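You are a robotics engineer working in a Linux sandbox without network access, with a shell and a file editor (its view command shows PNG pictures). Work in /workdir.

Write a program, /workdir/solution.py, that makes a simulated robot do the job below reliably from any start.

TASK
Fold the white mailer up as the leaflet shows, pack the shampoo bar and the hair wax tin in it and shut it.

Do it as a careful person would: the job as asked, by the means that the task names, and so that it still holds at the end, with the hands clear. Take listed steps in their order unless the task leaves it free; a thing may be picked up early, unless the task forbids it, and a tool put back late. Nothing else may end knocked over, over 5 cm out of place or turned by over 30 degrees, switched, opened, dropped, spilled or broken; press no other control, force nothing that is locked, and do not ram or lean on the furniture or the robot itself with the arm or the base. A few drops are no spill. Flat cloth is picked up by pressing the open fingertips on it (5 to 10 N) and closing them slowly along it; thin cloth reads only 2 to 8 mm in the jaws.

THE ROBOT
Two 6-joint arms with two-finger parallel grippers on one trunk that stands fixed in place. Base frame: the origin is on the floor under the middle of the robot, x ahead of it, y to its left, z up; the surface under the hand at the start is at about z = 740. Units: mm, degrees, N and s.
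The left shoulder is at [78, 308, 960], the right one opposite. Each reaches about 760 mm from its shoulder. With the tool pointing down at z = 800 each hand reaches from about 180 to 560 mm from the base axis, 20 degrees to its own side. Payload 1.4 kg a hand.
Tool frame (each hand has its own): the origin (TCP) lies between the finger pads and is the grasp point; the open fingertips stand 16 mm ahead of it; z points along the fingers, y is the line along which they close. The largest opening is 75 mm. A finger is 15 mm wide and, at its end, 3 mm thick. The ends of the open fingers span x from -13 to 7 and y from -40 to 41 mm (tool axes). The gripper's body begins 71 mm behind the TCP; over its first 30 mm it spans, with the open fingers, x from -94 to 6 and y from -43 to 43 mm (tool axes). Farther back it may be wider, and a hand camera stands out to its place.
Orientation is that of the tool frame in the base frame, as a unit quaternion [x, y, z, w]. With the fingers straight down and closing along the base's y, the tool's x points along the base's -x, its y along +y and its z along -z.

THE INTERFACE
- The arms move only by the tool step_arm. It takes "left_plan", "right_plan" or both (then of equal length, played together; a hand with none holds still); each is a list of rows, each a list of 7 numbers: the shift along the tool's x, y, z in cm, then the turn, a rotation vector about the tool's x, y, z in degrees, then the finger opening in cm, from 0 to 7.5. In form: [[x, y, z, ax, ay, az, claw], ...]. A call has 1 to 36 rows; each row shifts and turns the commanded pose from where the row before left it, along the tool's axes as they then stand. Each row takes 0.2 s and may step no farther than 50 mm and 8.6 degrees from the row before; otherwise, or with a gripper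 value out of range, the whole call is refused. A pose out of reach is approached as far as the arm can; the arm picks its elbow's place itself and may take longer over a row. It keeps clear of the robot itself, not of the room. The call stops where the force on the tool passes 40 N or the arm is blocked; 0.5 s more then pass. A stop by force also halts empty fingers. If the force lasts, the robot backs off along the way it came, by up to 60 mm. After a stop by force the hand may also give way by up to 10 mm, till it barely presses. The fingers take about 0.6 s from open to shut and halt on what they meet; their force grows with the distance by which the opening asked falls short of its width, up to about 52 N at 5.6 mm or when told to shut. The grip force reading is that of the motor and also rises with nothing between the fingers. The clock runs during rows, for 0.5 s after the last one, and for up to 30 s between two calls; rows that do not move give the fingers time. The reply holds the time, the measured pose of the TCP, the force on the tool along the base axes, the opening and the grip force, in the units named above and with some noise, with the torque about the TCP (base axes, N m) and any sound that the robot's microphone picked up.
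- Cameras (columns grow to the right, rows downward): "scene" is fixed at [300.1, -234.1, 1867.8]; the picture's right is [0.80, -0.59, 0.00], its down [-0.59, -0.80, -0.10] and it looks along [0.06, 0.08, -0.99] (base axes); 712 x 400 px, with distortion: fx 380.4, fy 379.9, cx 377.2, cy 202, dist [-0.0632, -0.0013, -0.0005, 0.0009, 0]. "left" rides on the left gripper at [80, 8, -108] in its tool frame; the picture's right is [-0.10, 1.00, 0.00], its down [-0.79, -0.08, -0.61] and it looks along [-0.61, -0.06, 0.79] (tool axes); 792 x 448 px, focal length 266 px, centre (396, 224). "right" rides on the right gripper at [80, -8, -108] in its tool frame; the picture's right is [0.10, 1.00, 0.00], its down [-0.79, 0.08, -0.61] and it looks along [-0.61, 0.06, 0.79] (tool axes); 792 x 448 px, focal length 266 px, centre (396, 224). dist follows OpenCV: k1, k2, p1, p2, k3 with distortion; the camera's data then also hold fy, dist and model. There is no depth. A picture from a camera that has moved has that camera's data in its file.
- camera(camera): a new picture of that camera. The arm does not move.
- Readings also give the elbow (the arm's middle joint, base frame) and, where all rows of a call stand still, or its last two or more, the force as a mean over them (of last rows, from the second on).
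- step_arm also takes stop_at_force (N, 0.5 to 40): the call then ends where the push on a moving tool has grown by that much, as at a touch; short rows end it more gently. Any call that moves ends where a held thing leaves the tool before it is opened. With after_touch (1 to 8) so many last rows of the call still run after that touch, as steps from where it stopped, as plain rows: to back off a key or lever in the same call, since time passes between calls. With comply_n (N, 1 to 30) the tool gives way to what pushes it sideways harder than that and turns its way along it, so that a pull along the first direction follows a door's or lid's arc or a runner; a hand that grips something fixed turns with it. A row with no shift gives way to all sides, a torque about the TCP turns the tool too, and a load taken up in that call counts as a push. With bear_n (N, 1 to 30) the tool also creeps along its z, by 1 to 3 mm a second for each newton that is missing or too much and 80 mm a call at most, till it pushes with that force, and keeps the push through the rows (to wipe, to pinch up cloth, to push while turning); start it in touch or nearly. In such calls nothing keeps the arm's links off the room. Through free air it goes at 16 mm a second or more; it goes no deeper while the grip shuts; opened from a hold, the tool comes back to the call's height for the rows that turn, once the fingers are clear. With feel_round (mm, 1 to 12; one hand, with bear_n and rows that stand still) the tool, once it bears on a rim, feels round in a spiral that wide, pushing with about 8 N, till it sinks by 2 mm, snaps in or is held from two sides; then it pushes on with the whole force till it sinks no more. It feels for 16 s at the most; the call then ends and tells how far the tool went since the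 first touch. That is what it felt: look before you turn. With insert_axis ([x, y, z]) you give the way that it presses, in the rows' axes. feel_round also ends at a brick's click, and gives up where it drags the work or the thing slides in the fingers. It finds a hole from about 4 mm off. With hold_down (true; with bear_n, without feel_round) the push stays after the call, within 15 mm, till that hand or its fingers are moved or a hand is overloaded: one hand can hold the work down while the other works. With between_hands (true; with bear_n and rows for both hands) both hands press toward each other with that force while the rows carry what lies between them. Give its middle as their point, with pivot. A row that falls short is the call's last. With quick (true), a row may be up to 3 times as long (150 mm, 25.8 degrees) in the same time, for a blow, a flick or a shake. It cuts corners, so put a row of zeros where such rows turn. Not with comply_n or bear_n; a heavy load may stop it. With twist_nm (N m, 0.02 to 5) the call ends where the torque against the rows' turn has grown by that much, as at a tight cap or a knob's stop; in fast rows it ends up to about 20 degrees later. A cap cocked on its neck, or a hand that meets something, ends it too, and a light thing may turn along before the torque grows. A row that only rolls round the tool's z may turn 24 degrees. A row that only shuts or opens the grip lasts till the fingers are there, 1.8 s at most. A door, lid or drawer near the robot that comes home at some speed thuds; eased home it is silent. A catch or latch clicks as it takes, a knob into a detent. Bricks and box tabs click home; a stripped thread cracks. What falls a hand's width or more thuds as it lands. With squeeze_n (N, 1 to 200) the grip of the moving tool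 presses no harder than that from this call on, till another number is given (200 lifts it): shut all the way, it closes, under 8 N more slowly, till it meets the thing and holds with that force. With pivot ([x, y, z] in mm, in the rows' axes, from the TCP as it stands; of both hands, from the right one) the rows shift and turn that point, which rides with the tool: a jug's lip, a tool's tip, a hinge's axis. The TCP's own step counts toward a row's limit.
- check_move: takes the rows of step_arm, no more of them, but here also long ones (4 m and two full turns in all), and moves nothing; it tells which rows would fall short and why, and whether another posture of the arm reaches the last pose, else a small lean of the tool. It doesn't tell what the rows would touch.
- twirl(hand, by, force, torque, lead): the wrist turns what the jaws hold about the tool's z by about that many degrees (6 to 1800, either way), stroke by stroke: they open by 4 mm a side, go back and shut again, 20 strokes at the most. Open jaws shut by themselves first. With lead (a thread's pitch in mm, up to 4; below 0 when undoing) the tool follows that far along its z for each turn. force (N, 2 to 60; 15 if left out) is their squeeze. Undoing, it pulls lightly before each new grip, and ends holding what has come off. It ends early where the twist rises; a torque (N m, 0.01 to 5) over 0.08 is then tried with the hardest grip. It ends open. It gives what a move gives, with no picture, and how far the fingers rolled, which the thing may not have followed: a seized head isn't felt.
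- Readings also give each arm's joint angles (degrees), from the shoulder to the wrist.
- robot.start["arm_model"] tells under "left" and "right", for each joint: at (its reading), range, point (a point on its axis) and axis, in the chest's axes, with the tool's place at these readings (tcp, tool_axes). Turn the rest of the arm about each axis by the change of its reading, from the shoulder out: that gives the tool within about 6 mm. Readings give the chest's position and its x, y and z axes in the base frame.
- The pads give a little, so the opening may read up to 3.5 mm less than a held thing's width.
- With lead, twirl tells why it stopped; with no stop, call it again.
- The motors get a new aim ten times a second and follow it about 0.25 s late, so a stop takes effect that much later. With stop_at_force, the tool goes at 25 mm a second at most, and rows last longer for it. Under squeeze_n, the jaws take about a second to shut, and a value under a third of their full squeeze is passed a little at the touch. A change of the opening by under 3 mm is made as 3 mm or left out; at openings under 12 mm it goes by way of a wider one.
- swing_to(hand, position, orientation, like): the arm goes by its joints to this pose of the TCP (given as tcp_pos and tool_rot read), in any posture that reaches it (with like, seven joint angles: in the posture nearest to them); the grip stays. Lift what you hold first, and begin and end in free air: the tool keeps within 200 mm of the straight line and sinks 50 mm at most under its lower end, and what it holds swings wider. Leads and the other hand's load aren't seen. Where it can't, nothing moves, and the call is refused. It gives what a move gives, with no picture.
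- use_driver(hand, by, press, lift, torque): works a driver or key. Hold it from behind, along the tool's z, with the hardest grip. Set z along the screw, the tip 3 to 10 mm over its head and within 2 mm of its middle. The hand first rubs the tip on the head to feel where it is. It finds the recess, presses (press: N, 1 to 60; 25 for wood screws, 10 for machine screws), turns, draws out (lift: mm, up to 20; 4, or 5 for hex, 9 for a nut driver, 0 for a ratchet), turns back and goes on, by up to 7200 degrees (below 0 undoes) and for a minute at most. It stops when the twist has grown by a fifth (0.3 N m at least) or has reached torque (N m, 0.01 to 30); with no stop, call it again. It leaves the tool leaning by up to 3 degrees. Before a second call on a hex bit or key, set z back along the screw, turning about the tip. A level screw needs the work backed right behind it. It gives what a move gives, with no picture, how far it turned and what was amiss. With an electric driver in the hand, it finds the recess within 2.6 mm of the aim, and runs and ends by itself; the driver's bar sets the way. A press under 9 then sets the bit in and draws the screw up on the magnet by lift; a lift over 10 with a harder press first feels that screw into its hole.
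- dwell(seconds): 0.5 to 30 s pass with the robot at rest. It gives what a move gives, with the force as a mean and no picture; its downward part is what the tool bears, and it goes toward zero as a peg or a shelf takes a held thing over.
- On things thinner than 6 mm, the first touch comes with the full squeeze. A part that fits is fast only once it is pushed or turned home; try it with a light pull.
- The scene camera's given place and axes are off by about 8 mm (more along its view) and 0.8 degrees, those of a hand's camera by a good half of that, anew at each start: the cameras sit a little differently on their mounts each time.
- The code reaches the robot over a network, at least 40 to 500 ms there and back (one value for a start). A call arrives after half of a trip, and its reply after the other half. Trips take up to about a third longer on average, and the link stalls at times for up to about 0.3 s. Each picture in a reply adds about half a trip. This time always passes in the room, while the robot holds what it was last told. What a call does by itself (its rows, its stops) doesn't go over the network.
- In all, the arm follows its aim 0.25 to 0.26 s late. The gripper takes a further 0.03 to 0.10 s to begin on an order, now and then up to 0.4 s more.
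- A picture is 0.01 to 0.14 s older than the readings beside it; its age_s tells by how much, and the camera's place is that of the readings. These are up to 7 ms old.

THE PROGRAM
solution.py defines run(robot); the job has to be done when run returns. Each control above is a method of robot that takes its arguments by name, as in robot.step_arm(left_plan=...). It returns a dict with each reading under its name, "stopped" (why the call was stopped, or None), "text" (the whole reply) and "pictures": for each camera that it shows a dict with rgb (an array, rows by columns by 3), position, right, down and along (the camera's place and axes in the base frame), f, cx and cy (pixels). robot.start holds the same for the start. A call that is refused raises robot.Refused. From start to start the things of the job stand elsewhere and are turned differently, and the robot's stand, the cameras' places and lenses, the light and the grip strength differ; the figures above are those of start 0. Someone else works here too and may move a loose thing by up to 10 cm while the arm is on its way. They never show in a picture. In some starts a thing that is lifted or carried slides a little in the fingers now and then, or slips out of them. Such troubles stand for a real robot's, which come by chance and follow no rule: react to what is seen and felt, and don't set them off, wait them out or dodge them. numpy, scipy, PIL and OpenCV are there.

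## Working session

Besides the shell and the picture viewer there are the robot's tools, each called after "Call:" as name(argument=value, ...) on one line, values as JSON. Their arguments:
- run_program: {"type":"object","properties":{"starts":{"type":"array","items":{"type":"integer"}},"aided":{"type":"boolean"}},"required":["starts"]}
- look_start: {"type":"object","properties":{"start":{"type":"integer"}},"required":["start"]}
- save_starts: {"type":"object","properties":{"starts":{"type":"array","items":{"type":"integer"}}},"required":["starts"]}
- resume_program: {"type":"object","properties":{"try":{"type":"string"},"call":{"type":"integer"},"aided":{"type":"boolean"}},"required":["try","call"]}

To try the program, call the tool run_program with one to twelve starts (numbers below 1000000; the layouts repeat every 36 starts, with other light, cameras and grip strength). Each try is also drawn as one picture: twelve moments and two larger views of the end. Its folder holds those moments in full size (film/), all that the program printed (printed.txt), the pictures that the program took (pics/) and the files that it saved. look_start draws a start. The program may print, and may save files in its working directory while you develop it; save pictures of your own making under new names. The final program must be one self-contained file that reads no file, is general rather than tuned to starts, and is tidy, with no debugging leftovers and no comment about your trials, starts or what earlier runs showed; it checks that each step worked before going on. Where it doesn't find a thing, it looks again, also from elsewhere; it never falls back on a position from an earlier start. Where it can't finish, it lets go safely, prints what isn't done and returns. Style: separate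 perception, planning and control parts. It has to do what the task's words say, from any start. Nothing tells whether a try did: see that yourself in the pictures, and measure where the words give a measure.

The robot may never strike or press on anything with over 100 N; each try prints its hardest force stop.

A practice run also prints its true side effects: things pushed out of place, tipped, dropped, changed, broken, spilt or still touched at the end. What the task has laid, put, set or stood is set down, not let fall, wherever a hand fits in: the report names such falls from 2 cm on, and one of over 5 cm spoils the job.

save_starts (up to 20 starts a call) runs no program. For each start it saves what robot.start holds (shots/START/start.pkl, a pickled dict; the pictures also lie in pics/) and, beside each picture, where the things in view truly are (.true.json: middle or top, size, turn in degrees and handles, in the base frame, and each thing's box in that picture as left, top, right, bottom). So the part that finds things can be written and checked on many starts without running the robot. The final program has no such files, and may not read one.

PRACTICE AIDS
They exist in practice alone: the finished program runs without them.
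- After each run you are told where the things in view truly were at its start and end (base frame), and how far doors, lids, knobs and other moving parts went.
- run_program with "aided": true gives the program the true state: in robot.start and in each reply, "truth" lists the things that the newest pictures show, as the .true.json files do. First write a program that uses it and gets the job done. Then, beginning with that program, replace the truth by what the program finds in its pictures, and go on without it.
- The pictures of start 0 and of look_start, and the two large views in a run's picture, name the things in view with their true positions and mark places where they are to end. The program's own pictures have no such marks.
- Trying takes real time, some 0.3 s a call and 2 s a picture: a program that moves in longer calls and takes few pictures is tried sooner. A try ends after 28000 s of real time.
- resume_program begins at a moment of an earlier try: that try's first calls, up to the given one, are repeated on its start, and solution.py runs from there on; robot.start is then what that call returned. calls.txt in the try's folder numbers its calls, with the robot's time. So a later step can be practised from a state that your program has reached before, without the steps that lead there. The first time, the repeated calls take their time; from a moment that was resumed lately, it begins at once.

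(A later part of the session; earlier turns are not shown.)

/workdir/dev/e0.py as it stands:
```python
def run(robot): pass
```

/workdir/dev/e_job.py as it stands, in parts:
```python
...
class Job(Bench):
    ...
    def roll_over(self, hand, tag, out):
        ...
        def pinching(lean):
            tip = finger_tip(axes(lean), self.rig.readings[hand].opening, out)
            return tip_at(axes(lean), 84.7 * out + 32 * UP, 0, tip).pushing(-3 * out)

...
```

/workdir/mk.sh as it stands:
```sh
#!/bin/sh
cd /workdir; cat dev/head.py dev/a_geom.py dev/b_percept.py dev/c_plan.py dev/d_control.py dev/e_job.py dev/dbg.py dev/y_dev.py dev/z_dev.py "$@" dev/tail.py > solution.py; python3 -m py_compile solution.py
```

```bash
cd /workdir; cat dev/b_percept.py dev/z_dev.py dev/y_dev.py dev/dbg.py dev/head.py dev/tail.py dev/e7.py
```

```text
# ---------------------------------------------------------------- perception

class View:
    """One picture, with its lens and the arms' readings at that time."""

    def __init__(self, name, picture, readings):
        self.name, self.readings = name, readings
        self.nominal = hom(frame(picture['along'], picture['right']), picture['position'])
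        self.f = np.array([picture['f'], picture.get('fy', picture['f'])], float)
        self.c = np.array([picture['cx'], picture['cy']], float) - 0.5
        self.dist = picture.get('dist')
        self.rgb = cv2.GaussianBlur(np.asarray(picture['rgb'], np.float32), (0, 0), 0.7)
        self.blue = np.ascontiguousarray(self.rgb[..., 2])

    def pixels(self, Y):
        """Pixels of points that are given in the camera's frame."""
        xy = Y[..., :2] / np.maximum(Y[..., 2:], 1.0)
        if self.dist is not None:
            k1, k2, p1, p2, k3 = self.dist
            x, y = xy[..., 0], xy[..., 1]
            r2 = np.minimum(x * x + y * y, 2.5)
            s = 1 + r2 * (k1 + r2 * (k2 + r2 * k3))
            xy = np.stack([x * s + 2 * p1 * x * y + p2 * (r2 + 2 * x * x),
                           y * s + p1 * (r2 + 2 * y * y) + 2 * p2 * x * y], -1)
        return xy * self.f + self.c

    def within(self, uv, margin=3):
        h, w = self.blue.shape
        u, v = uv[..., 0], uv[..., 1]
        return (u > margin) & (u < w - 1 - margin) & (v > margin) & (v < h - 1 - margin)

    @staticmethod
    def sample(image, uv):
        grid = np.clip(uv, -1e4, 1e4).astype(np.float32).reshape(-1, uv.shape[-2], 2)
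        values = cv2.remap(image, grid[..., 0], grid[..., 1], cv2.INTER_LINEAR, borderMode=cv2.BORDER_REPLICATE)
        return values.reshape(uv.shape[:-1] + image.shape[2:])


def find_fingertip(view, uv, up):
    """Pixel of the end of a dark finger that points along 'up' and is expected at uv, or None."""
    side = np.array([-up[1], up[0]])
    a, b = np.arange(-40, 28, 0.25), np.arange(-30, 30.1, 0.25)
    grey = view.sample(view.rgb.max(2), uv + a[:, None, None] * up + b[None, :, None] * side)
    dark = np.percentile(grey[a < -26], 8)
    if np.percentile(grey[a > 14], 10) < 1.6 * dark + 10:
        return None
    labels = cv2.connectedComponents((grey < (dark + np.percentile(grey[a > 0], 35)) / 2).astype(np.uint8))[1]
    root = labels[np.searchsorted(a, -30)]
    if not root.any():
        return None
    finger = labels == np.bincount(root[root > 0]).argmax()
    width = finger.sum(1) * 0.25
    end = np.nonzero(width > 1.5)[0].max()
    if a[end] > 24 or end < 40 or width[end - 16] > 14:
        return None
    last = finger[end - 10:end - 2]
    return uv + a[end] * up + (last * b).sum() / last.sum() * side


def edge_samples(step=5.0):
    """Points along the panels' borders: place, outward direction, panel, and the panel across a crease or -1."""
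    rows = []
    for name, (parent, _, _, outline) in PANELS.items():
        corners = np.array(outline, float)
        joined = [m for m in NAMES if m == parent or PANELS[m][0] == name]
        for a, b in zip(corners, np.roll(corners, -1, 0)):
            d = unit(b - a)
            out = np.array([d[1], -d[0]])
            n = max(1, round(np.linalg.norm(b - a) / step))
            for u in (np.arange(n) + 0.5) / n:
                p = a + u * (b - a)
                across = [NAMES.index(m) for m in joined if inside(PANELS[m][3], p + 0.5 * out)]
                rows.append([*p, 0, *out, 0, NAMES.index(name), across[0] if across else -1])
    rows = np.array(rows)
    return rows[:, :3], rows[:, 3:6], rows[:, 6].astype(int), rows[:, 7].astype(int)


EDGE_AT, EDGE_OUT, EDGE_PANEL, EDGE_ACROSS = edge_samples()
MOVES_WITH = np.array([[m in carried_by(f) for f in FOLDS] for m in NAMES])


def first_panel(poses, eye, points, skip):
    """For rays from the eye through the points: where each first meets a panel (1 at the point), else inf."""
    nearest = np.full(len(points), np.inf)
    for i, name in enumerate(NAMES):
        back = inv(poses[i])
        e, d = apply(back, eye), (points - eye) @ back[:3, :3].T
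        t = (np.copysign(CARD / 2, e[2]) - e[2]) / np.where(np.abs(d[:, 2]) < 1e-9, 1e-9, d[:, 2])
        hit = (t > 0) & (skip != i) & inside(PANELS[name][3], e[:2] + t[:, None] * d[:, :2])
        nearest = np.where(hit, np.minimum(nearest, t), nearest)
    return nearest


class Outline:
    """The mailer's edges as a camera should see them."""

    def __init__(self, view, camera, box, angles, hidden):
        local = panel_poses(angles)
        self.poses = poses = np.array([box @ local[n] for n in NAMES])
        eye = camera[:3, 3]
        R, t = poses[EDGE_PANEL, :3, :3], poses[EDGE_PANEL, :3, 3]
        height = ((eye - poses[:, :3, 3]) * poses[:, :3, 2]).sum(1)
        face = np.sign(height)
        normal = R[:, :, 2] * face[EDGE_PANEL, None]
        X = np.einsum('nij,nj->ni', R, EDGE_AT) + t + normal * CARD / 2
        out = np.einsum('nij,nj->ni', R, EDGE_OUT)
        ray = X - eye
        distance = np.linalg.norm(ray, axis=1)
        ray /= distance[:, None]
        to_camera = inv(camera)
        Y = apply(to_camera, X)
        uv = view.pixels(Y)
        tangent = view.pixels(apply(to_camera, X + 0.5 * np.cross(normal, out))) - uv
        n = tangent[:, ::-1] * [1, -1] / (np.linalg.norm(tangent, axis=1, keepdims=True) + 1e-9)
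        spread = ((view.pixels(apply(to_camera, X + 0.5 * out)) - uv) * n).sum(1) * 2
        n *= np.sign(spread)[:, None]
        cut = EDGE_ACROSS < 0
        keep = (Y[:, 2] > 25) & view.within(uv) & (np.abs(spread) > 0.12) & ((normal * ray).sum(1) < -0.15)
        keep &= cut | (face[EDGE_ACROSS] != face[EDGE_PANEL])
        keep &= view.sample(hidden, uv) > distance
        k = np.nonzero(keep)[0]
        own = EDGE_PANEL[k]
        lean = (3.0 / np.abs(spread[k]))[:, None] * out[k]
        free = first_panel(poses, eye, X[k] - np.minimum(1, 3 / np.linalg.norm(lean, axis=1))[:, None] * lean, own)
        beyond = first_panel(poses, eye, X[k] + 1.5 * lean, own)
        seen = free > 1 - 2.0 / distance[k]
        core = cut[k] & (-(out[k] * ray[k]).sum(1) * CARD * view.f[0] / distance[k] > 1.2)
        clear = np.isinf(beyond)
        level = np.abs(beyond - 1) * distance[k] < 2.0
        use = seen & (clear | ((beyond > 1) & ~level))
        k = k[use]
        self.index, self.panel = k, EDGE_PANEL[k]
        self.X, self.Y, self.uv, self.n = X[k], Y[k], uv[k], n[k]
        self.falls = (clear | core)[use]

    def evidence(self, view, reach):
        """Offsets across the edges (px) and how much each looks like the border of white card."""
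        s = np.arange(-reach - 3, reach + 3.1, 0.5)
        line = view.sample(view.blue, self.uv[:, None] + s[None, :, None] * self.n[:, None])
        drop = (line[:, 4:-8] - line[:, 8:-4]) / (line[:, 4:-8] + 10)
        white = np.percentile(view.blue, 97)
        card = np.clip((np.minimum(line[:, 1:-11], line[:, 3:-9]) / white - 0.3) / 0.2, 0, 1)
        return s[6:-6], card * np.where(self.falls[:, None], drop, np.abs(drop))

    def match(self, view, reach):
        """For each edge point: the offset of the edge in the picture (px), and whether there is one."""
        s, strength = self.evidence(view, reach)
        peak = np.zeros(strength.shape, bool)
        peak[:, 1:-1] = (strength[:, 1:-1] >= strength[:, :-2]) & (strength[:, 1:-1] > strength[:, 2:])
        peak &= strength > np.where(self.falls, 0.06, 0.035)[:, None]
        score = peak * np.minimum(strength, 0.2) * np.exp(-0.5 * (s / (0.7 * reach)) ** 2)
        i, k = np.arange(len(score)), np.clip(score.argmax(1), 1, len(s) - 2)
        a, b, c = strength[i, k - 1], strength[i, k], strength[i, k + 1]
        return s[k] + 0.5 * np.clip(0.5 * (a - c) / np.minimum(a - 2 * b + c, -1e-6), -1, 1), score[i, k] > 0


class Belief:
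    """Joint estimate of the arms' and cameras' errors, the mailer's pose and its crease angles."""
    ARM = np.r_[np.radians([0.5, 0.5, 0.7, 2.5, 2.0, 3.0] + [0.4] * 6 + [0.7] * 4), 8, 8, 3,
                np.radians([0.45] * 3), 3, 3, 6]
    SCENE = np.r_[np.radians([0.8] * 3), 8, 8, 16]
    JITTER = np.r_[np.radians([0.15] * 3), 0.6, 0.6, 0.6]
    PART = {'left': slice(0, 25), 'right': slice(25, 50), 'scene': slice(50, 56)}
    BOX, ANGLES = slice(56, 62), slice(62, 62 + len(FOLDS))
    TIP_CORNER = np.array([6.0, 0.8, 15.0])

    def __init__(self, chains):
        self.chains = chains
        box = np.r_[500, 500, 0.5, 0.001, 0.001, 3]
        self.P = np.diag(np.r_[self.ARM, self.ARM, self.SCENE, box, [0.1] * len(FOLDS)] ** 2)
        self.x = np.zeros(len(self.P))
        self.x[self.BOX][2] = TABLE + CARD / 2

    def tool(self, hand, pose, q, x=None):
        """Where a hand truly is when it reads this pose and these joint angles."""
        e, chain = (self.x if x is None else x)[self.PART[hand]], self.chains[hand]
        T, points, axes = chain.links(q)
        dq = e[:6] + e[6:12] * (q - np.radians([0, 45, 90, 45, 90, 0]))
        dq[1:5] += e[12:16] * np.cross(axes, T[:3, 3] - points)[1:5, 2] / 300
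        return hom(t=e[16:19]) @ chain.forward(q + dq) @ inv(T) @ pose

    def reading_for(self, hand, goal, q):
        """The pose that a hand has to read to be truly at the goal, its joint angles, and the shortfall."""
        pose = goal
        for _ in range(3):
            q, short = self.chains[hand].solve(pose, q)
            pose = inv(self.tool(hand, np.eye(4), q)) @ goal
        q, short = self.chains[hand].solve(pose, q)
        return pose, q, short

    def mount(self, name, x):
        e = x[self.PART[name]][-6:]
        return hom(rotv(e[:3]), e[3:])

    def camera(self, view, x=None):
        x = self.x if x is None else x
        if view.name == 'scene':
            return view.nominal @ self.mount('scene', x)
        reading = view.readings[view.name]
        return self.tool(view.name, reading.pose, reading.q, x) @ camera_mount(view.name) @ self.mount(view.name, x)

    def box(self, x=None):
        b = (self.x if x is None else x)[self.BOX]
        return hom(rotv([b[3], b[4], 0]) @ rotv([0, 0, b[5]]), b[:3])

    def angles(self, x=None):
        return dict(zip(FOLDS, (self.x if x is None else x)[self.ANGLES]))

    def reset(self, i, value, sigma):
        self.P[i, :] = self.P[:, i] = 0
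        self.x[i], self.P[i, i] = value, sigma ** 2

    def place_box(self, x, y, yaw, sigma, sigma_yaw):
        i = self.BOX.start
        self.reset(i, x, sigma)
        self.reset(i + 1, y, sigma)
        self.reset(i + 5, np.radians(yaw), np.radians(sigma_yaw))

    def loosen_box(self, sigma, sigma_yaw):
        i = self.BOX.start + np.array([0, 1, 5])
        self.P[i, i] += np.array([sigma, sigma, np.radians(sigma_yaw)]) ** 2

    def expect(self, sigma, **angles):
        for name, value in angles.items():
            self.reset(self.ANGLES.start + FOLDS.index(name), value, sigma)

    def correct(self, J, residual, sigma):
        gain = self.P @ J.T @ np.linalg.inv(J @ self.P @ J.T + sigma ** 2 * np.eye(len(J)))
        self.x = self.x + gain @ residual
        self.P = self.P - gain @ J @ self.P
        self.P = (self.P + self.P.T) / 2

    def derivative(self, function, part):
        """Numeric derivative of a function of the state, for one part of the state."""
        at = function(self.x)
        J = np.zeros((len(at), len(self.x)))
        for i in range(part.start, part.stop):
            x = self.x.copy()
            x[i] += 1e-4
            J[:, i] = (function(x) - at) / 1e-4
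        return at, J

    def see_fingertips(self, view):
        """Ties a hand's camera to its open fingertips; tells whether both were found."""
        hand = view.name
        tips = np.array([(self.TIP_CORNER + [0, view.readings[hand].opening / 2, 0]) * [1, s, 1] for s in (-1, 1)])

        def project(x, points=tips):
            return view.pixels(apply(inv(camera_mount(hand) @ self.mount(hand, x)), points)).ravel()

        ends, roots = project(self.x).reshape(2, 2), project(self.x, tips - [0, 0, 16]).reshape(2, 2)
        found = [find_fingertip(view, e, unit(e - r)) for e, r in zip(ends, roots)]
        if found[0] is None or found[1] is None:
            return False
        at, J = self.derivative(project, self.PART[hand])
        residual = np.concatenate(found) - at
        if residual @ np.linalg.solve(J @ self.P @ J.T + np.eye(4), residual) > 25:
            return False
        self.correct(J, residual, 0.5)
        return True

    def robot_depth(self, view, camera):
        """For each pixel the distance of the nearest piece of a hand or forearm, with some room round it."""
        depth = np.full(view.blue.shape, 1e6, np.float32)
        pieces = []
        for hand, reading in view.readings.items():
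            T = inv(camera) @ self.tool(hand, reading.pose, reading.q)
            hulls = hand_hulls(hand, reading.opening)
            pieces += [apply(T, h) for h in (hulls[:-2] if hand == view.name else hulls)]
            if hand != view.name:
                joints = apply(inv(camera), self.chains[hand].links(reading.q)[1])
                ball = 45 * np.array([[1, 0, 0], [0, 1, 0], [0.7, 0.7, 0], [0.7, -0.7, 0]])
                ball = np.vstack([ball, -ball])
                pieces += [np.vstack([a + ball, b + ball]) for a, b in zip(joints[1:], joints[2:])]
        for Y in sorted(pieces, key=lambda p: -np.linalg.norm(p, axis=1).min()):
            if (Y[:, 2] > 15).sum() > 2:
                hull = cv2.convexHull(np.clip(view.pixels(Y[Y[:, 2] > 15]), -5e3, 5e3).astype(np.int32))
                cv2.fillConvexPoly(depth, hull, float(np.linalg.norm(Y, axis=1).min()))
        return cv2.erode(depth, np.ones((9, 9), np.uint8))

    def edge_jacobians(self, view, camera, edges, x):
        """How the edge points move across their edges with the camera's pose and with the mailer's state."""
        Y = edges.Y
        g = np.stack([((view.pixels(Y + 0.1 * d) - edges.uv) * edges.n).sum(1) * 10 for d in np.eye(3)], 1)
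        by_camera = -np.hstack([np.cross(Y, g), g])
        g = g @ camera[:3, :3].T
        by_state = np.zeros((len(Y), len(x)))
        by_state[:, self.BOX] = np.hstack([g, np.cross(edges.X - x[self.BOX][:3], g)])
        for j, name in enumerate(FOLDS):
            _, point, out, _ = PANELS[name]
            T = edges.poses[j + 1]
            swing = np.cross(T[:3, :3] @ [out[1], -out[0], 0], edges.X - apply(T, [*point, 0]))
            by_state[:, self.ANGLES.start + j] = np.radians((swing * g).sum(1)) * MOVES_WITH[edges.panel, j]
        return by_camera, by_state

    def see_mailer(self, view, reaches=(10, 6, 4, 3, 3), least=0.55):
        """Fits the mailer's edges in a picture; returns the share of them that were found, by panel and in all."""
        n = len(self.x)
        base = self.camera(view)

        def shift(x):
            D = inv(base) @ self.camera(view, x)
            return np.r_[logr(D[:3, :3]), D[:3, 3]]

        link = self.derivative(shift, self.PART[view.name])[1]
        prior = np.zeros((n + 6, n + 6))
        prior[:n, :n] = np.linalg.inv(self.P)
        prior[n:, n:] = np.diag(self.JITTER ** -2.0)
        start = np.r_[self.x, np.zeros(6)]
        z = start.copy()
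        for reach in reaches:
            camera = self.camera(view, z[:n]) @ hom(rotv(z[n:n + 3]), z[n + 3:])
            edges = Outline(view, camera, self.box(z[:n]), self.angles(z[:n]), self.robot_depth(view, camera))
            if len(edges.index) < 12:
                return {'all': 0.0}
            offset, found = edges.match(view, reach)
            by_camera, by_state = self.edge_jacobians(view, camera, edges, z[:n])
            J = np.hstack([by_state + by_camera @ link, by_camera])
            step = np.zeros(n + 6)
            for i in range(6):
                scale = max(0.7, reach / (2.0 + i))
                w = found / (1 + ((offset - J @ step) / scale) ** 2) ** (1 if i < 2 else 2) / max(1, reach / 4) ** 2
                information = prior + (J * w[:, None]).T @ J
                step = np.linalg.solve(information, (J * w[:, None]).T @ offset - prior @ (z - start))
            z += step
        good = found & (np.abs(offset - J @ step) < 1.5)
        shares = {NAMES[i]: good[edges.panel == i].mean() for i in set(edges.panel) if (edges.panel == i).sum() > 3}
        shares['all'] = good.mean() if good.sum() > 20 else 0.0
        if shares['all'] >= least:
            self.x, self.P = z[:n], np.linalg.inv(information)[:n, :n]
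            self.P = (self.P + self.P.T) / 2
        return shares


def _see_angle(self, panel, expected):
    rig = self.rig
    rig.belief.expect(8, **{panel: expected})
    for cam in ('left', 'right', 'scene')[:CAMS[0]]:
        v = rig.look(cam); stash(rig, v)
    sync(rig); true_place(rig); a = truth_of(rig.robot)[1].get(panel, expected)
    log('  see', rig.robot.n, panel, '%.1f' % a, tr(rig))
    return a
CAMS = [3]
Job.see_angle = _see_angle
Job.checkpoint = lambda self: keep(self.rig)
def true_place(rig, s=1.0):
    m = truth_of(rig.robot)[0]
    if m: rig.belief.place_box(m[0], m[1], m[3], s, s / 2)
def _glance(self, *cams, loose=(1, 0.5), **k):
    for c in cams:
        v = self.rig.look(c); stash(self.rig, v)
        true_place(self.rig); sync(self.rig)
        cv2.imwrite('o_%03d.jpg' % self.rig.robot.n, draw(self.belief, v))
    log('  glance', self.rig.robot.n, tr(self.rig))
Job.glance = _glance

# ================================================================ DEV HARNESS
import pickle, os, time, glob
LOGF = open('log.txt', 'w') if '/runs/' in os.getcwd() else None
def log(*a):
    print(*a, file=LOGF, flush=True)
def say(*a):
    log(*a); print(*a)
np.set_printoptions(suppress=True, precision=1, linewidth=200)
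DATA = []
class Spy:
    def __init__(s, robot, n=0):
        s._r = robot; s.n = n; s.start = robot.start; s.Refused = robot.Refused; s.truth = robot.start.get('truth', []); s.t = 0; s.last = robot.start
        s.txt = open('texts.txt', 'w')
    def __getattr__(s, name):
        f = getattr(s._r, name)
        def g(**kw):
            r = f(**kw); s.n += 1
            print(s.n, name, {k: (len(v) if k.endswith('plan') else v) for k, v in kw.items()}, '\n', r['text'], file=s.txt, flush=True)
            if r.get('truth'): s.truth = r['truth']
            if 't' in r: s.t = r['t']; s.last = r
            s.reply = r
            return r
        return g
SHORT = {'front wall':'front','back wall':'back','lid':'lid','tuck flap':'tuck'}
for w, c in (('right','R'),('left','L')):
    SHORT.update({w+' outer wall':'outer'+c, w+' wall top':'top'+c, w+' inner wall':'inner'+c, w+' back ear':'backear'+c, w+' front ear':'frontear'+c, w+' lid wing':'wing'+c})
def truth_of(spy):
    ang = {}; box = None
    for t in spy.truth:
        n = t['name'].replace('white mailer', '').strip()
        if n == '': box = (*t['centre'], t['yaw'], t['tilt'])
        elif n in SHORT: ang[SHORT[n]] = t['now']
    return box, ang
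def tr(rig):
    box, ang = truth_of(rig.robot)
    return 'T%s ' % (list(box) if box else '') + ' '.join('%s=%.0f' % kv for kv in ang.items() if abs(kv[1]) > 0.6)
def be(rig):
    B = rig.belief; b = B.x[B.BOX]
    return 'B[%.1f %.1f %.1f yaw %.1f tilt %.1f] ' % (*b[:3], wrap(np.degrees(b[5])), np.degrees(np.hypot(b[3], b[4]))) + ' '.join('%s=%.0f' % kv for kv in B.angles().items() if abs(kv[1]) > 0.6)
def keep(rig, obj=None):
    spy = rig.robot; rig.robot = None
    pickle.dump((rig, obj), open('ck_%d.pkl' % spy.n, 'wb')); rig.robot = spy
    log('checkpoint', spy.n)
def restore(robot, run, call):
    rig, obj = pickle.load(open(glob.glob('/workdir/runs/%s*/ck_%d.pkl' % (run, call))[0], 'rb'))
    rig.robot = Spy(robot, call)
    return rig, obj
def stash(rig, view):
    """Keeps what is needed to fit this picture again offline."""
    v = dict(view.__dict__); v.pop('blue'); v['rgb'] = np.clip(v['rgb'], 0, 255).astype('uint8')
    pickle.dump((v, rig.belief, truth_of(rig.robot)), open('v_%03d.pkl' % rig.robot.n, 'wb'))
def snap(rig, cam, fit=False, **kw):
    v = rig.look(cam); stash(rig, v); sh = None
    if fit:
        sh = rig.belief.see_mailer(v, **kw); log('  fit', rig.robot.n, cam, 'share %.2f' % sh['all'], be(rig))
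    cv2.imwrite('o_%03d.jpg' % rig.robot.n, draw(rig.belief, v))
    return v
def Mf(rig):
    """mailer frame with z=0 on the table"""
    b = rig.belief.x[rig.belief.BOX]
    return hom(rotv([0, 0, b[5]]), [b[0], b[1], TABLE])
def at_tip(R, p, tip):
    return hom(R, np.asarray(p, float) - R @ np.asarray(tip, float))
def show(rig, h, tip=TIP, tag=''):
    M = inv(Mf(rig)); r = rig.readings[h]
    DATA.append(dict(h=h, tag=tag, qa=rig.arms[h].q.copy(), way=rig.arms[h].way.copy(), cmd=rig.arms[h].command.copy(), q=r.q, pose=r.pose, F=r.force, T=rig.robot.last[h + '_wrist_torque'], tip=tip))
    pickle.dump((DATA, rig.chains), open('d.pkl', 'wb'))
    log('%d t=%.0f %s %s tip' % (rig.robot.n, rig.robot.t, tag, h[0]), apply(M @ rig.tool(h), tip), 'aim', apply(M @ rig.aim(h).pose, tip), 'F', M[:3, :3] @ r.force, 'w%.1f' % r.opening, tr(rig))
def calibrate(rig):
    m = truth_of(rig.robot)[0]
    B = rig.belief; B.place_box(m[0], m[1], m[3], 1, 0.5)
    C = apply(Mf(rig), [0, 30, 0])
    rig.play({h: [Aim(hom(frame([0, 0, -1], [-1, 0, 0]), [300, s * 330, 950]), 75)] for h, s in zip(HANDS, (1, -1))}, step=40, swing=7, free=True)
    for h, s in zip(HANDS, (1, -1)):
        for i, (dx, dy, z, zx, zy, a) in enumerate([(-60, 60, 900, 0, 0, 0), (-30, 60, 850, 0.2, -0.5, 50), (-60, 130, 800, 0.2, -0.6, 90), (-90, 0, 810, 0.6, 0, -10), (-60, 30, 810, 0.1, -0.1, 40)]):
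            R = frame([zx, zy * s, -1], [-np.cos(np.radians(a)), s * np.sin(np.radians(a)), 0])
            rig.move(h, Aim(hom(R, [C[0] + dx, C[1] + s * dy, z]), 75), step=40, swing=7, free=True)
            v = rig.look(h); stash(rig, v)
            ft = B.see_fingertips(v) if i < 3 else None
            sh = B.see_mailer(v, reaches=(30, 25, 20, 15, 10, 6, 4, 3, 3) if i < 3 else (15, 10, 6, 4, 3, 3))
            log('cal', h, i, ft, 'share %.2f' % sh['all'], be(rig))
            cv2.imwrite('o_%03d.jpg' % rig.robot.n, draw(B, v))
        rig.move(h, Aim(hom(frame([0, 0, -1], [-1, 0, 0]), [300, s * 330, 900]), 75), step=40, swing=7, free=True)
    snap(rig, 'scene', True, reaches=(12, 10, 6, 4, 3, 2))
    for h in HANDS: log(h, np.degrees(B.x[B.PART[h]][:6]), B.x[B.PART[h]][16:19], B.x[B.PART[h]][22:])

from scipy.spatial import ConvexHull, cKDTree
def hull_points(H, step=2.5):
    c = ConvexHull(H); P = []
    for t in H[c.simplices]:
        n = int(max(np.linalg.norm(t - np.roll(t, 1, 0), axis=1)) / step) + 1
        i, j = np.mgrid[:n + 1, :n + 1]; k = i + j <= n
        P.append(t[0] + np.outer(i[k] / n, t[1] - t[0]) + np.outer(j[k] / n, t[2] - t[0]))
    P = np.vstack(P); return P[np.unique(np.round(P / (step * 0.7)), axis=0, return_index=True)[1]], c.equations
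_HC = {}
def hand_model(h, w):
    k = (h, round(w))
    if k not in _HC:
        parts = [hull_points(H) for H in hand_hulls(h, w)]
        P = np.vstack([p for p, _ in parts]); _HC[k] = (P, np.concatenate([[i] * len(p) for i, (p, _) in enumerate(parts)]), cKDTree(P), [e for _, e in parts])
    return _HC[k]
PARTS = ['f%d' % i for i in range(5)] * 2 + ['body', 'wrist', 'stalk', 'cam']
def hand_dist(h, T, w, X):
    P, part, tree, EQ = hand_model(h, w)
    Y = apply(inv(T), X); d, j = tree.query(Y)
    near = np.nonzero(d < 25)[0]
    if len(near):
        ins = np.min([(Y[near] @ E[:, :3].T + E[:, 3]).max(1) for E in EQ], 0)
        d[near] = np.where(ins < 0, ins, d[near])
    i = d.argmin()
    return d[i], PARTS[part[j[i]]], i
def hands_gap(TL, wl, TR, wr):
    P, part = hand_model('right', wr)[:2]
    d, a, i = hand_dist('left', TL, wl, apply(TR, P[::5]))
    return '%.0f %s-%s' % (d, a, PARTS[part[::5][i]])
_G = {n: (lambda g: g[inside(PANELS[n][3], g)])(np.mgrid[-214:215:2.5, -113:267:2.5].reshape(2, -1).T) for n in NAMES}
_G = {n: np.vstack([np.c_[g, np.zeros(len(g))], EDGE_AT[EDGE_PANEL == i]]) for i, (n, g) in enumerate(_G.items())}
def box_gaps(h, T, w, angles, limit=12):
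    """T in the mailer frame with z=0 on the table"""
    out = []; PP = panel_poses(angles)
    for n in NAMES:
        d, a, i = hand_dist(h, T, w, apply(PP[n], _G[n]) + [0, 0, 1.5])
        if d - 1.5 < limit: out.append('%s:%s %.0f' % (n, a, d - 1.5))
    P, part = hand_model(h, w)[:2]; z = apply(T, P)[:, 2]; k = part >= 10
    if z[k].min() < 25: out.append('table:%s %.0f' % (PARTS[part[k][z[k].argmin()]], z[k].min()))
    return ' | '.join(out)
def margins(rig, h, aims):
    q = rig.arms[h].q; last = rig.aim(h); worst = (999, 0, 0)
    for k, a in enumerate(aims):
        for u in (0.25, 0.5, 0.75, 1):
            b = last.toward(a, u)
            pose, q, short = rig.belief.reading_for(h, b.pose, q)
            c = rig.chains[h]; qc = q + c.jacobian(q).T @ b.load / Arm.STIFFNESS
            m = np.degrees(np.minimum(qc - c.limits[:, 0], c.limits[:, 1] - qc))
            worst = min(worst, (m.min() - short, int(m.argmin()) + 1, k))
        last = a
    return worst
_play = Rig.play
def checked_play(rig, paths, *a, **k):
    for h, aims in paths.items():
        w = margins(rig, h, aims)
        if w[0] < 5: log('  !! margin %s %.0f joint %d aim %d' % (h, *w))
    ok = _play(rig, paths, *a, **k)
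    if not ok: log('  !! STOP', rig.robot.n, rig.robot.last['stopped'], [l for l in rig.robot.last['text'].split('\n') if 'short' in l])
    return ok
Rig.play = checked_play
def gaps(rig, angles=None, tag='', limit=8):
    M = inv(Mf(rig)); A = dict(rig.belief.angles()); A.update(truth_of(rig.robot)[1]); A.update(angles or {})
    T = {h: M @ rig.tool(h) for h in HANDS}; w = {h: rig.readings[h].opening for h in HANDS}
    log('   gaps', tag, 'hands', hands_gap(T['left'], w['left'], T['right'], w['right']), *['%s[%s]' % (h[0], box_gaps(h, T[h], w[h], A, limit)) for h in HANDS])
def sync(rig, sigma=1.0):
    rig.belief.expect(sigma, **truth_of(rig.robot)[1])
def draw(B,view,s=1,hands=True,pts=False,flip=True):
    img=cv2.resize(np.clip(view.rgb[:,:,::-1],0,255).astype('uint8'),None,fx=s,fy=s,interpolation=cv2.INTER_CUBIC)
    Tc=B.camera(view)
    def line(a,b,col):
        if a[2]>20 and b[2]>20:
            u=np.clip((view.pixels(np.array([a,b]))+0.5)*s-0.5,-9000,9000)
            cv2.line(img,tuple((u[0]*16).astype(int).tolist()),tuple((u[1]*16).astype(int).tolist()),col,1,cv2.LINE_AA,4)
    if pts:
        e=Outline(view,Tc,B.box(),B.angles(),B.robot_depth(view,Tc))
        if len(e.uv):
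          off,fd=e.match(view,3)
          for u,f,o,g in zip(e.uv,e.falls,off,fd):
            cv2.circle(img,tuple((((u+0.5)*s-0.5)*16).astype(int).tolist()),20,((0,200,0) if f else (255,120,0)) if g and abs(o)<1.5 else (0,0,255),-1,cv2.LINE_AA,4)
    else:
      PP=panel_poses(B.angles())
      for n in NAMES:
        T=inv(Tc)@B.box()@PP[n]; P=np.array([[x,y,0] for x,y in PANELS[n][3]],float)
        P[:,2]=1.5*np.sign(inv(T)[2,3]); Y=apply(T,P)
        for a,b in zip(Y,np.roll(Y,-1,0)): line(a,b,(0,0,255))
    if hands:
      for h,r in view.readings.items():
        T=inv(Tc)@B.tool(h,r.pose,r.q)
        for H in hand_hulls(h,r.opening)[:None if h!=view.name else 11]:
            Y=apply(T,H)
            if (Y[:,2]>15).all():
                hull=cv2.convexHull((((view.pixels(Y)+0.5)*s-0.5)*16).astype(np.int32)); cv2.polylines(img,[hull],True,(0,255,255),1,cv2.LINE_AA,4)
    return img[::-1,::-1].copy() if flip and view.name!='scene' else img
def tile(ims,f='tmp/a.png',cols=2,w=1584):
    ims=[cv2.resize(i,(ims[0].shape[1],ims[0].shape[0])) for i in ims]
    while len(ims)%cols: ims.append(np.zeros_like(ims[0]))
    im=np.vstack([np.hstack(ims[i:i+cols]) for i in range(0,len(ims),cols)])
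    s=min(1,w/im.shape[1]); cv2.imwrite(f,cv2.resize(im,None,fx=s,fy=s,interpolation=cv2.INTER_AREA))
__name__ = 'prog'
import sys as _s, types as _t
_m = _t.ModuleType('prog'); _m.__dict__.update(globals()); _s.modules['prog'] = _m
def run(robot):
    rig, _ = restore(robot, '039', 146)
    job = self = Job(rig); sync(rig); true_place(rig)
    self.fold_sides()
    self.park(*HANDS); self.glance('left', 'right', 'scene'); self.checkpoint()
```

```bash
cd /workdir; cat dev/dry.py tmp/d2.py lg.sh lg2.sh tmp/ld.py dev/mo.py; ls runs | tail -5; df -h /workdir | tail -1
```

```text
"""Kinematic dry run: prints the smallest joint margin and gaps for every play."""
import sys, pickle; sys.path.insert(0, '/workdir')
import solution as S
from solution import *
def seg(P, a, b):
    d = b - a; u = np.clip((P - a) @ d / (d @ d), 0, 1)
    return np.linalg.norm(P - a - u[:, None] * d, axis=1)
def rod_points(rods): return [(a + np.linspace(0, 1, 12)[:, None] * (b - a), r) for a, b, r in rods]
_G2 = {n: np.vstack([g[::5], EDGE_AT[EDGE_PANEL == NAMES.index(n)]]) for n, g in S._G.items()}
def all_gaps(rig, T, q, w, M, angles, hands):
    out = {}
    PP = panel_poses(angles); pts = {n: apply(M, apply(PP[n], _G2[n]) + [0, 0, 1.5]) for n in NAMES}
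    rods = {h: rig.chains[h].rods(q[h]) for h in HANDS}
    cloud = {h: apply(T[h], hand_model(h, w[h])[0][::6]) for h in HANDS}
    for h in hands:
        c = h[0] + ':'
        for n, P in pts.items():
            if np.linalg.norm(P - apply(T[h], [-20, 0, -80]), axis=1).min() < 150:
                d, a, i = hand_dist(h, T[h], w[h], P); out[c + a + '-' + n] = d - 1.5
            out[c + 'rod-' + n] = min((seg(P, a, b) - r).min() for a, b, r in rods[h]) - 1.5
        part = hand_model(h, w[h])[1][::6]
        out[c + 'body-table'] = cloud[h][part >= 10, 2].min() - TABLE
        box = lambda P: np.linalg.norm(np.maximum(0, np.c_[P[:, 0] - 175, 795 - P[:, 2], P[:, 2] - 925]), axis=1).min()
        out[c + 'beam'] = min([box(cloud[h])] + [box(P) - r for P, r in rod_points(rods[h])]) - 5
    if np.linalg.norm(T['left'][:3, 3] - T['right'][:3, 3]) < 420:
        d, a, i = hand_dist('left', T['left'], w['left'], cloud['right']); out['HANDS ' + a + '-' + PARTS[hand_model('right', w['right'])[1][::6][i]]] = d - 10
        out['RODS'] = min([(seg(cloud[o], a, b) - r).min() for h, o in (HANDS, HANDS[::-1]) for a, b, r in rods[h]] + [(seg(P, a, b) - r - r2).min() for a, b, r in rods['left'] for P, r2 in rod_points(rods['right'])]) - 10
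    return out
_aim = Stroke.aim
def aim2(self, angle, moment=0.0):
    a = _aim(self, angle, moment); a.state = self.state(angle); return a
Stroke.aim = aim2
_within = Aim.within
def within2(self, T):
    a = _within(self, T)
    if hasattr(self, 'state'): a.state = self.state
    return a
Aim.within = within2
HOLD = ['r']
class Fake:
    n = 0; t = 0
    def __init__(s, start): s.start = start; s.truth = []
    def dwell(s, **k): pass
class DryRig(Rig):
    limit = 6; quiet = False
    def tool(self, h):
        return self.arms[h].aim.pose if self.arms[h].aim else Rig.tool(self, h)
    def wait(self, s): pass
    def place(self, hand, *aims, within=1.0, **o): return self.move(hand, *aims, **o)
    def play(self, paths, step=20, swing=6, **o):
        import inspect
        names = [f.function for f in inspect.stack()[1:7] if f.function not in ('move', 'place', 'play')]
        line = [f.lineno for f in inspect.stack()[1:7] if f.function not in ('move', 'place', 'play')][0]
        M = Mf(self); worst = {}; mar = (999,)
        for k, goals in enumerate(zip(*paths.values())):
            begin = {h: self.arms[h].aim for h in paths}
            n = max(1, int(max(max(apart(begin[h].pose, g.pose)[0] / 20, apart(begin[h].pose, g.pose)[1] / 10) for h, g in zip(paths, goals))))
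            for i in range(n):
                st = self.belief.angles()
                for h, g in zip(paths, goals):
                    a = begin[h].toward(g, (i + 1) / n); c = self.chains[h]
                    q, short = c.solve(a.pose, self.arms[h].q); self.arms[h].q = q; self.arms[h].aim = a
                    qc = q + c.jacobian(q).T @ a.load / Arm.STIFFNESS
                    m = np.degrees(np.minimum(qc - c.limits[:, 0], c.limits[:, 1] - qc)); mar = min(mar, (m.min() - short, h[0], int(m.argmin()) + 1, k))
                    if hasattr(g, 'state'):
                        s0 = getattr(begin[h], 'state', g.state)
                        st.update({p: s0.get(p, v) + (v - s0.get(p, v)) * (i + 1) / n for p, v in g.state.items()})
                        if i == n - 1: a.state = g.state
                if not self.quiet:
                    G = all_gaps(self, {h: self.arms[h].aim.pose for h in HANDS}, {h: self.arms[h].q for h in HANDS}, {h: self.arms[h].aim.opening for h in HANDS}, M, st, HANDS if any(hasattr(g, 'state') for g in goals) else paths)
                    for key, d in G.items():
                        if d < self.limit and d < worst.get(key, (99,))[0]: worst[key] = (d, k)
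        self.worst_margin = min(getattr(self, 'worst_margin', (999,)), (*mar, names[0] + ':%d' % line))
        if not self.quiet:
            txt = ' '.join('%s %.0f@%d' % (key, *v) for key, v in sorted(worst.items(), key=lambda kv: kv[1]) if not ('f0' in key and v[0] > -3.5) and not (key[2:4] in ('f1','f2','f4') and key[0] == HOLD[0] and key.endswith(('earR', 'front'))))
            if txt or mar[0] < 15: print('%-22s' % ('/'.join(names[:2][::-1]) + ':%d' % line), 'margin %.0f %s j%d@%d |' % mar, txt)
        return True
def make(x, y, yaw, start=26, **angles):
    rig = DryRig(Fake(pickle.load(open('/workdir/shots/%d/start.pkl' % start, 'rb'))))
    rig.belief.place_box(x, y, yaw, 1, 1); rig.belief.expect(1, **angles)
    job = Job(rig); rig.quiet = True; job.park(*HANDS); rig.quiet = False
    return job
S.show = lambda *a, **k: None
S.log = lambda *a, **k: None
def see(self, panel, expected):
    self.belief.expect(1, **{panel: expected}); return expected
Job.see_angle = see; Job.checkpoint = lambda self: None
Job.glance = lambda self, *a, **k: None
exec(open('/workdir/dev/dry.py').read())
job = make(410,0,-90,back=83,lid=6,front=85,backearL=-8,backearR=-8,frontearL=-8,frontearR=-8)
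job.rig.robot.last={'text':''}
job.fold_sides()
#!/bin/sh
d=$(ls -d /workdir/runs/* | tail -1); [ -n "$1" ] && d=$(ls -d /workdir/runs/$1* | tail -1)
sed 's/frontear/fe/g; s/backear/be/g; s/\.0,/,/g' $d/log.txt; tail -5 $d/printed.txt
#!/bin/sh
./lg.sh $1 | grep -v "^  glance\|^right\|^chest\|^left" | sed -E "s/ (${2:-XX})=[-0-9]*//g"; d=$(ls -d /workdir/runs/* | tail -1); grep -i -n "click\|sound\|hear" $d/texts.txt | head
import sys,pickle,glob; sys.path.insert(0,'/workdir')
from solution import *
def load(run,n):
    d,B,t=pickle.load(open(glob.glob('/workdir/runs/%s*/v_%03d.pkl'%(run,n))[0],'rb'))
    v=View.__new__(View); v.__dict__.update(d); v.rgb=v.rgb.astype('float32'); v.blue=np.ascontiguousarray(v.rgb[...,2]); return v,B,t
import sys,glob,cv2,numpy as np,os
run=sorted(glob.glob('/workdir/runs/%s*'%(sys.argv[1] if '_' in sys.argv[1] else '%03d_'%int(sys.argv[1]))))[0]
sel=sys.argv[2:]; cols=2; raw=False
if sel and sel[0]=='raw': raw=True; sel=sel[1:]
if sel and sel[0].startswith('c'): cols=int(sel[0][1:]); sel=sel[1:]
fs=sorted(glob.glob(run+'/o_*.jpg')); num=lambda f:int(os.path.basename(f)[2:-4].split('_')[0])
if sel and ':' in sel[0]:
    a,b=sel[0].split(':'); fs=[f for f in fs if int(a or 0)<=num(f)<=int(b or 9999)]
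elif sel: fs=[f for s in sel for f in fs if num(f)==int(s)]
ims=[]
for f in fs:
    i=cv2.imread(f)
    if raw:
        import pickle; sys.path.insert(0,'/workdir')
        g=glob.glob(run+'/pics/%03d_*.png'%num(f))
        if g:
            i=cv2.imread(g[0]); i=i if 'scene' in g[0] else i[::-1,::-1].copy()
    i=cv2.resize(i,(792,448)); cv2.putText(i,str(num(f)),(5,25),0,0.8,(0,0,255),2); ims.append(i)
while len(ims)%cols: ims.append(np.zeros_like(ims[0]))
im=np.vstack([np.hstack(ims[i:i+cols]) for i in range(0,len(ims),cols)])
s=min(1,1584/im.shape[1]); im=cv2.resize(im,None,fx=s,fy=s,interpolation=cv2.INTER_AREA)
cv2.imwrite('/workdir/tmp/a.png',im); print([num(f) for f in fs])
059_start26
060_start26
061_start26
062_start26
063_start26
/dev/vda        252G  3.0G   79G   4% /
```

```bash
cd /workdir; grep -h -B3 -A3 "left the tool" runs/06*/texts.txt | cut -c1-600 | head -30; grep -h -A3 "heard" runs/062*/texts.txt | cut -c1-400 | head
```

```text
left joints allow a turn about the tool's z of: [10.0, -90.0]
chest position: [-0.0, 0.1, 959.9]
chest axes: [[1.0, -0.0001, 0.0], [0.0001, 1.0, 0.0], [0.0, 0.0, 1.0]]
stopped in row 2 (left hand): the held thing left the tool; the commanded pose is now the measured one
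246 step_arm {'left_plan': 4} 
 t: 465.2
left_tcp_pos: [414.7, 73.9, 783.9]
heard: click
263 step_arm {'left_plan': 4} 
 t: 491.0
left_tcp_pos: [415.1, 84.3, 776.7]
```

```bash
cd /workdir; sed -i 's/tip = finger_tip(axes(lean), self.rig.readings\[hand\].opening, out)/tip = finger_tip(axes(lean), min(self.rig.readings[hand].opening, 22), out)/' dev/e_job.py; ./mk.sh dev/e0.py; time python3 tmp/d2.py
```

```text
fold_side/fold_ear:1084 margin 26 l j4@0 | l:f1-backearL 1@2
fold_side/fold_ear:1085 margin 36 l j5@3 | l:f0-backearL -4@0
fold_side/fold_ear:1084 margin 39 l j5@0 | l:f1-frontearL -2@2
fold_side/fold_ear:1085 margin 43 l j5@10 | l:f1-frontearL -5@2 l:f0-frontearL -4@5
fold_ear/bend:935      margin 42 l j5@7 | l:rod-wingL 3@10 l:body-wingL 6@3
fold_side/fold_ear:1088 margin 42 l j5@0 | l:rod-wingL 4@0 l:body-wingL 6@7
fold_side/nudge_back:1100 margin 27 l j4@0 | l:f1-wingL 5@3
fold_side/lean_lid:1116 margin 40 l j5@0 | l:f4-tuck -16@3 l:f2-tuck -7@2 l:f3-lid -7@3 l:f1-lid -6@2 l:f3-wingL -2@3
fold_side/lean_lid:1117 margin 28 l j3@1 | l:f2-tuck -8@0 l:f1-lid -7@0
fold_side/line_up_ears:1109 margin 53 l j3@0 | l:f1-frontearL 1@1
line_up_ears/release:1194 margin 53 l j3@0 | l:f1-frontearL 1@0
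fold_side/raise_side:1130 margin 32 l j5@1 | l:f0-innerL -4@3
fold_side/roll_over:1158 margin 31 l j3@0 | l:f1-topL 5@19
fold_side/roll_over:1162 margin 52 l j3@1 | l:f1-frontearL -1@0
fold_side/roll_over:1162 margin 52 l j3@1 | l:f1-frontearL -1@0
fold_side/roll_over:1162 margin 52 l j3@1 | l:f1-frontearL -1@0
fold_side/roll_over:1162 margin 52 l j3@1 | l:f1-frontearL -1@0
fold_side/roll_over:1162 margin 52 l j3@1 | l:f1-frontearL -1@0
fold_side/roll_over:1162 margin 52 l j3@1 | l:f1-frontearL -1@0
fold_side/roll_over:1168 margin 55 l j3@0 | l:f1-topL -5@0 l:f1-innerL -5@0 l:f1-outerL -5@0
fold_side/roll_over:1169 margin 53 l j3@0 | l:f1-topL -5@0 l:f1-innerL -5@0 l:f1-outerL -5@0
fold_side/roll_over:1168 margin 55 l j3@0 | l:f1-topL -5@0 l:f1-innerL -5@0 l:f1-outerL -5@0
fold_side/roll_over:1169 margin 51 l j3@0 | l:f1-topL -5@0 l:f1-innerL -5@0 l:f1-outerL -5@0
roll_over/release:1194 margin 55 l j3@0 | l:f1-topL -5@0 l:f1-innerL -5@0 l:f1-outerL -5@0
fold_side/take_front:1188 margin 61 l j3@0 | l:f1-front -2@0
fold_side/take_front:1189 margin 57 l j3@1 | l:f1-front -2@0
fold_side/fold_ear:1085 margin 36 r j5@3 | r:f0-backearR -4@1 l:f1-front -2@0
fold_ear/bend:935      margin 31 r j4@8 | l:f1-front -2@0
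fold_side/fold_ear:1088 margin 31 r j4@1 | l:f1-front -2@0
fold_side/fold_ear:1085 margin 43 r j5@10 | r:f0-frontearR -4@4 l:f1-front -2@0
fold_ear/bend:935      margin 42 r j5@7 | l:f1-front -2@0
fold_side/fold_ear:1088 margin 42 r j5@0 | l:f1-front -2@0
fold_side/raise_side:1125 margin 55 l j3@1 | l:f1-front -2@0 l:f1-topL 2@1 l:f1-innerL 2@1
fold_side/raise_side:1130 margin 32 r j5@1 | r:f0-innerR -4@3
fold_side/roll_over:1158 margin 31 r j3@0 | r:f1-topR 5@19
fold_side/roll_over:1168 margin 55 r j3@0 | r:f1-topR -5@0 r:f1-innerR -5@0 r:f1-outerR -5@0
fold_side/roll_over:1169 margin 53 r j3@0 | r:f1-topR -5@0 r:f1-innerR -5@0 r:f1-outerR -5@0
fold_side/roll_over:1168 margin 55 r j3@0 | r:f1-topR -5@0 r:f1-innerR -5@0 r:f1-outerR -5@0
fold_side/roll_over:1169 margin 51 r j3@0 | r:f1-topR -5@0 r:f1-innerR -5@0 r:f1-outerR -5@0
roll_over/release:1194 margin 55 r j3@0 | r:f1-topR -5@0 r:f1-innerR -5@0 r:f1-outerR -5@0
real	0m51.596s
user	0m50.767s
sys	0m0.318s
```

```bash
cd /workdir; ./mk.sh dev/e7.py
```

```text
(no output)
```

Call:
resume_program(try="039_start26", call=146, aided=true)

```text
start 26: the program ran to its end; ended at 565 s after 126 calls; force stops 0; side effects: none; picture: runs/064_start26/film.png
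truly, at the start (base frame, mm): white mailer middle [343.0, -45.0, 741.0], turned -167.0 degrees; shampoo bar middle [443.0, 338.0, 750.0], turned 104.0 degrees; white mailer inside top [344.0, -49.0, 743.0], turned -167.0 degrees; hair wax tin middle [366.0, -389.0, 749.0], turned 51.0 degrees; white mailer front wall middle [325.0, 35.0, 741.0], turned to 0.0 degrees (shut 90.0, open 0.0); white mailer left front ear middle [425.0, 56.0, 741.0], turned to -0.0 degrees (shut 90.0, open 0.0); white mailer right front ear middle [225.0, 12.0, 741.0], turned to -0.0 degrees (shut 90.0, open 0.0); white mailer lid middle [378.0, -203.0, 741.0], turned to -0.0 degrees (shut 90.0, open 0.0); white mailer right lid wing middle [286.0, -224.0, 741.0], turned to 0.0 degrees (shut 90.0, open 0.0); white mailer tuck flap middle [395.0, -278.0, 741.0], turned to -0.0 degrees (shut 90.0, open 0.0); white mailer back wall middle [361.0, -125.0, 741.0], turned to -0.0 degrees (shut 90.0, open 0.0); white mailer right back ear middle [260.0, -146.0, 741.0], turned to 0.0 degrees (shut 90.0, open 0.0); white mailer left outer wall middle [454.0, -20.0, 741.0], turned to -0.0 degrees (shut 90.0, open 0.0); white mailer right outer wall middle [232.0, -69.0, 741.0], turned to -0.0 degrees (shut 90.0, open 0.0); white mailer left lid wing middle [470.0, -183.0, 741.0], turned to 0.0 degrees (shut 90.0, open 0.0); white mailer left wall top middle [487.0, -13.0, 741.0], turned to -0.0 degrees (shut 90.0, open 0.0)
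truly, at the end (base frame, mm): white mailer middle [413.0, -3.0, 741.0], turned -92.0 degrees; shampoo bar middle [443.0, 338.0, 750.0], turned 104.0 degrees; white mailer inside top [417.0, -3.0, 743.0], turned -92.0 degrees; hair wax tin middle [366.0, -389.0, 749.0], turned 51.0 degrees; white mailer right wall top middle [410.0, -124.0, 793.0], turned to 34.6 degrees (shut 90.0, open 0.0); white mailer left wall top middle [417.0, 122.0, 790.0], turned to 34.5 degrees (shut 90.0, open 0.0); white mailer right inner wall middle [411.0, -97.0, 807.0], turned to 73.0 degrees (shut 90.0, open 0.0); white mailer left inner wall middle [416.0, 95.0, 806.0], turned to 72.8 degrees (shut 90.0, open 0.0); white mailer right outer wall middle [410.0, -106.0, 766.0], turned to 51.8 degrees (shut 90.0, open 0.0); white mailer left outer wall middle [416.0, 101.0, 764.0], turned to 47.6 degrees (shut 90.0, open 0.0); white mailer right front ear middle [380.0, -82.0, 772.0], turned to 90.1 degrees (shut 90.0, open 0.0); white mailer left front ear middle [384.0, 77.0, 772.0], turned to 90.0 degrees (shut 90.0, open 0.0); white mailer right lid wing middle [503.0, -100.0, 845.0], turned to -0.0 degrees (shut 90.0, open 0.0); white mailer left lid wing middle [508.0, 88.0, 845.0], turned to 1.0 degrees (shut 90.0, open 0.0); white mailer right back ear middle [454.0, -83.0, 777.0], turned to 94.2 degrees (shut 90.0, open 0.0); white mailer left back ear middle [458.0, 74.0, 777.0], turned to 94.2 degrees (shut 90.0, open 0.0)
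truly, parts that move: white mailer front wall turns from 90 (shut) to 0 (open) degrees: 0 at the start, 0 to 145.4 on the way, 85.4 at the end; white mailer left front ear turns from 90 (shut) to 0 (open) degrees: -0 at the start, -24.1 to 161.7 on the way, 90 at the end; white mailer right front ear turns from 90 (shut) to 0 (open) degrees: -0 at the start, -24.1 to 158.7 on the way, 90.1 at the end; white mailer lid turns from 90 (shut) to 0 (open) degrees: -0 at the start, -2.3 to 25.4 on the way, 5.6 at the end; white mailer right lid wing turns from 90 (shut) to 0 (open) degrees: 0 at the start, 0 to 0 on the way, -0 at the end; white mailer tuck flap turns from 90 (shut) to 0 (open) degrees: -0 at the start, -1.3 to 3.8 on the way, 0.1 at the end; white mailer back wall turns from 90 (shut) to 0 (open) degrees: -0 at the start, -0 to 144.9 on the way, 66.1 at the end; white mailer right back ear turns from 90 (shut) to 0 (open) degrees: 0 at the start, -22.2 to 167 on the way, 94.2 at the end
```

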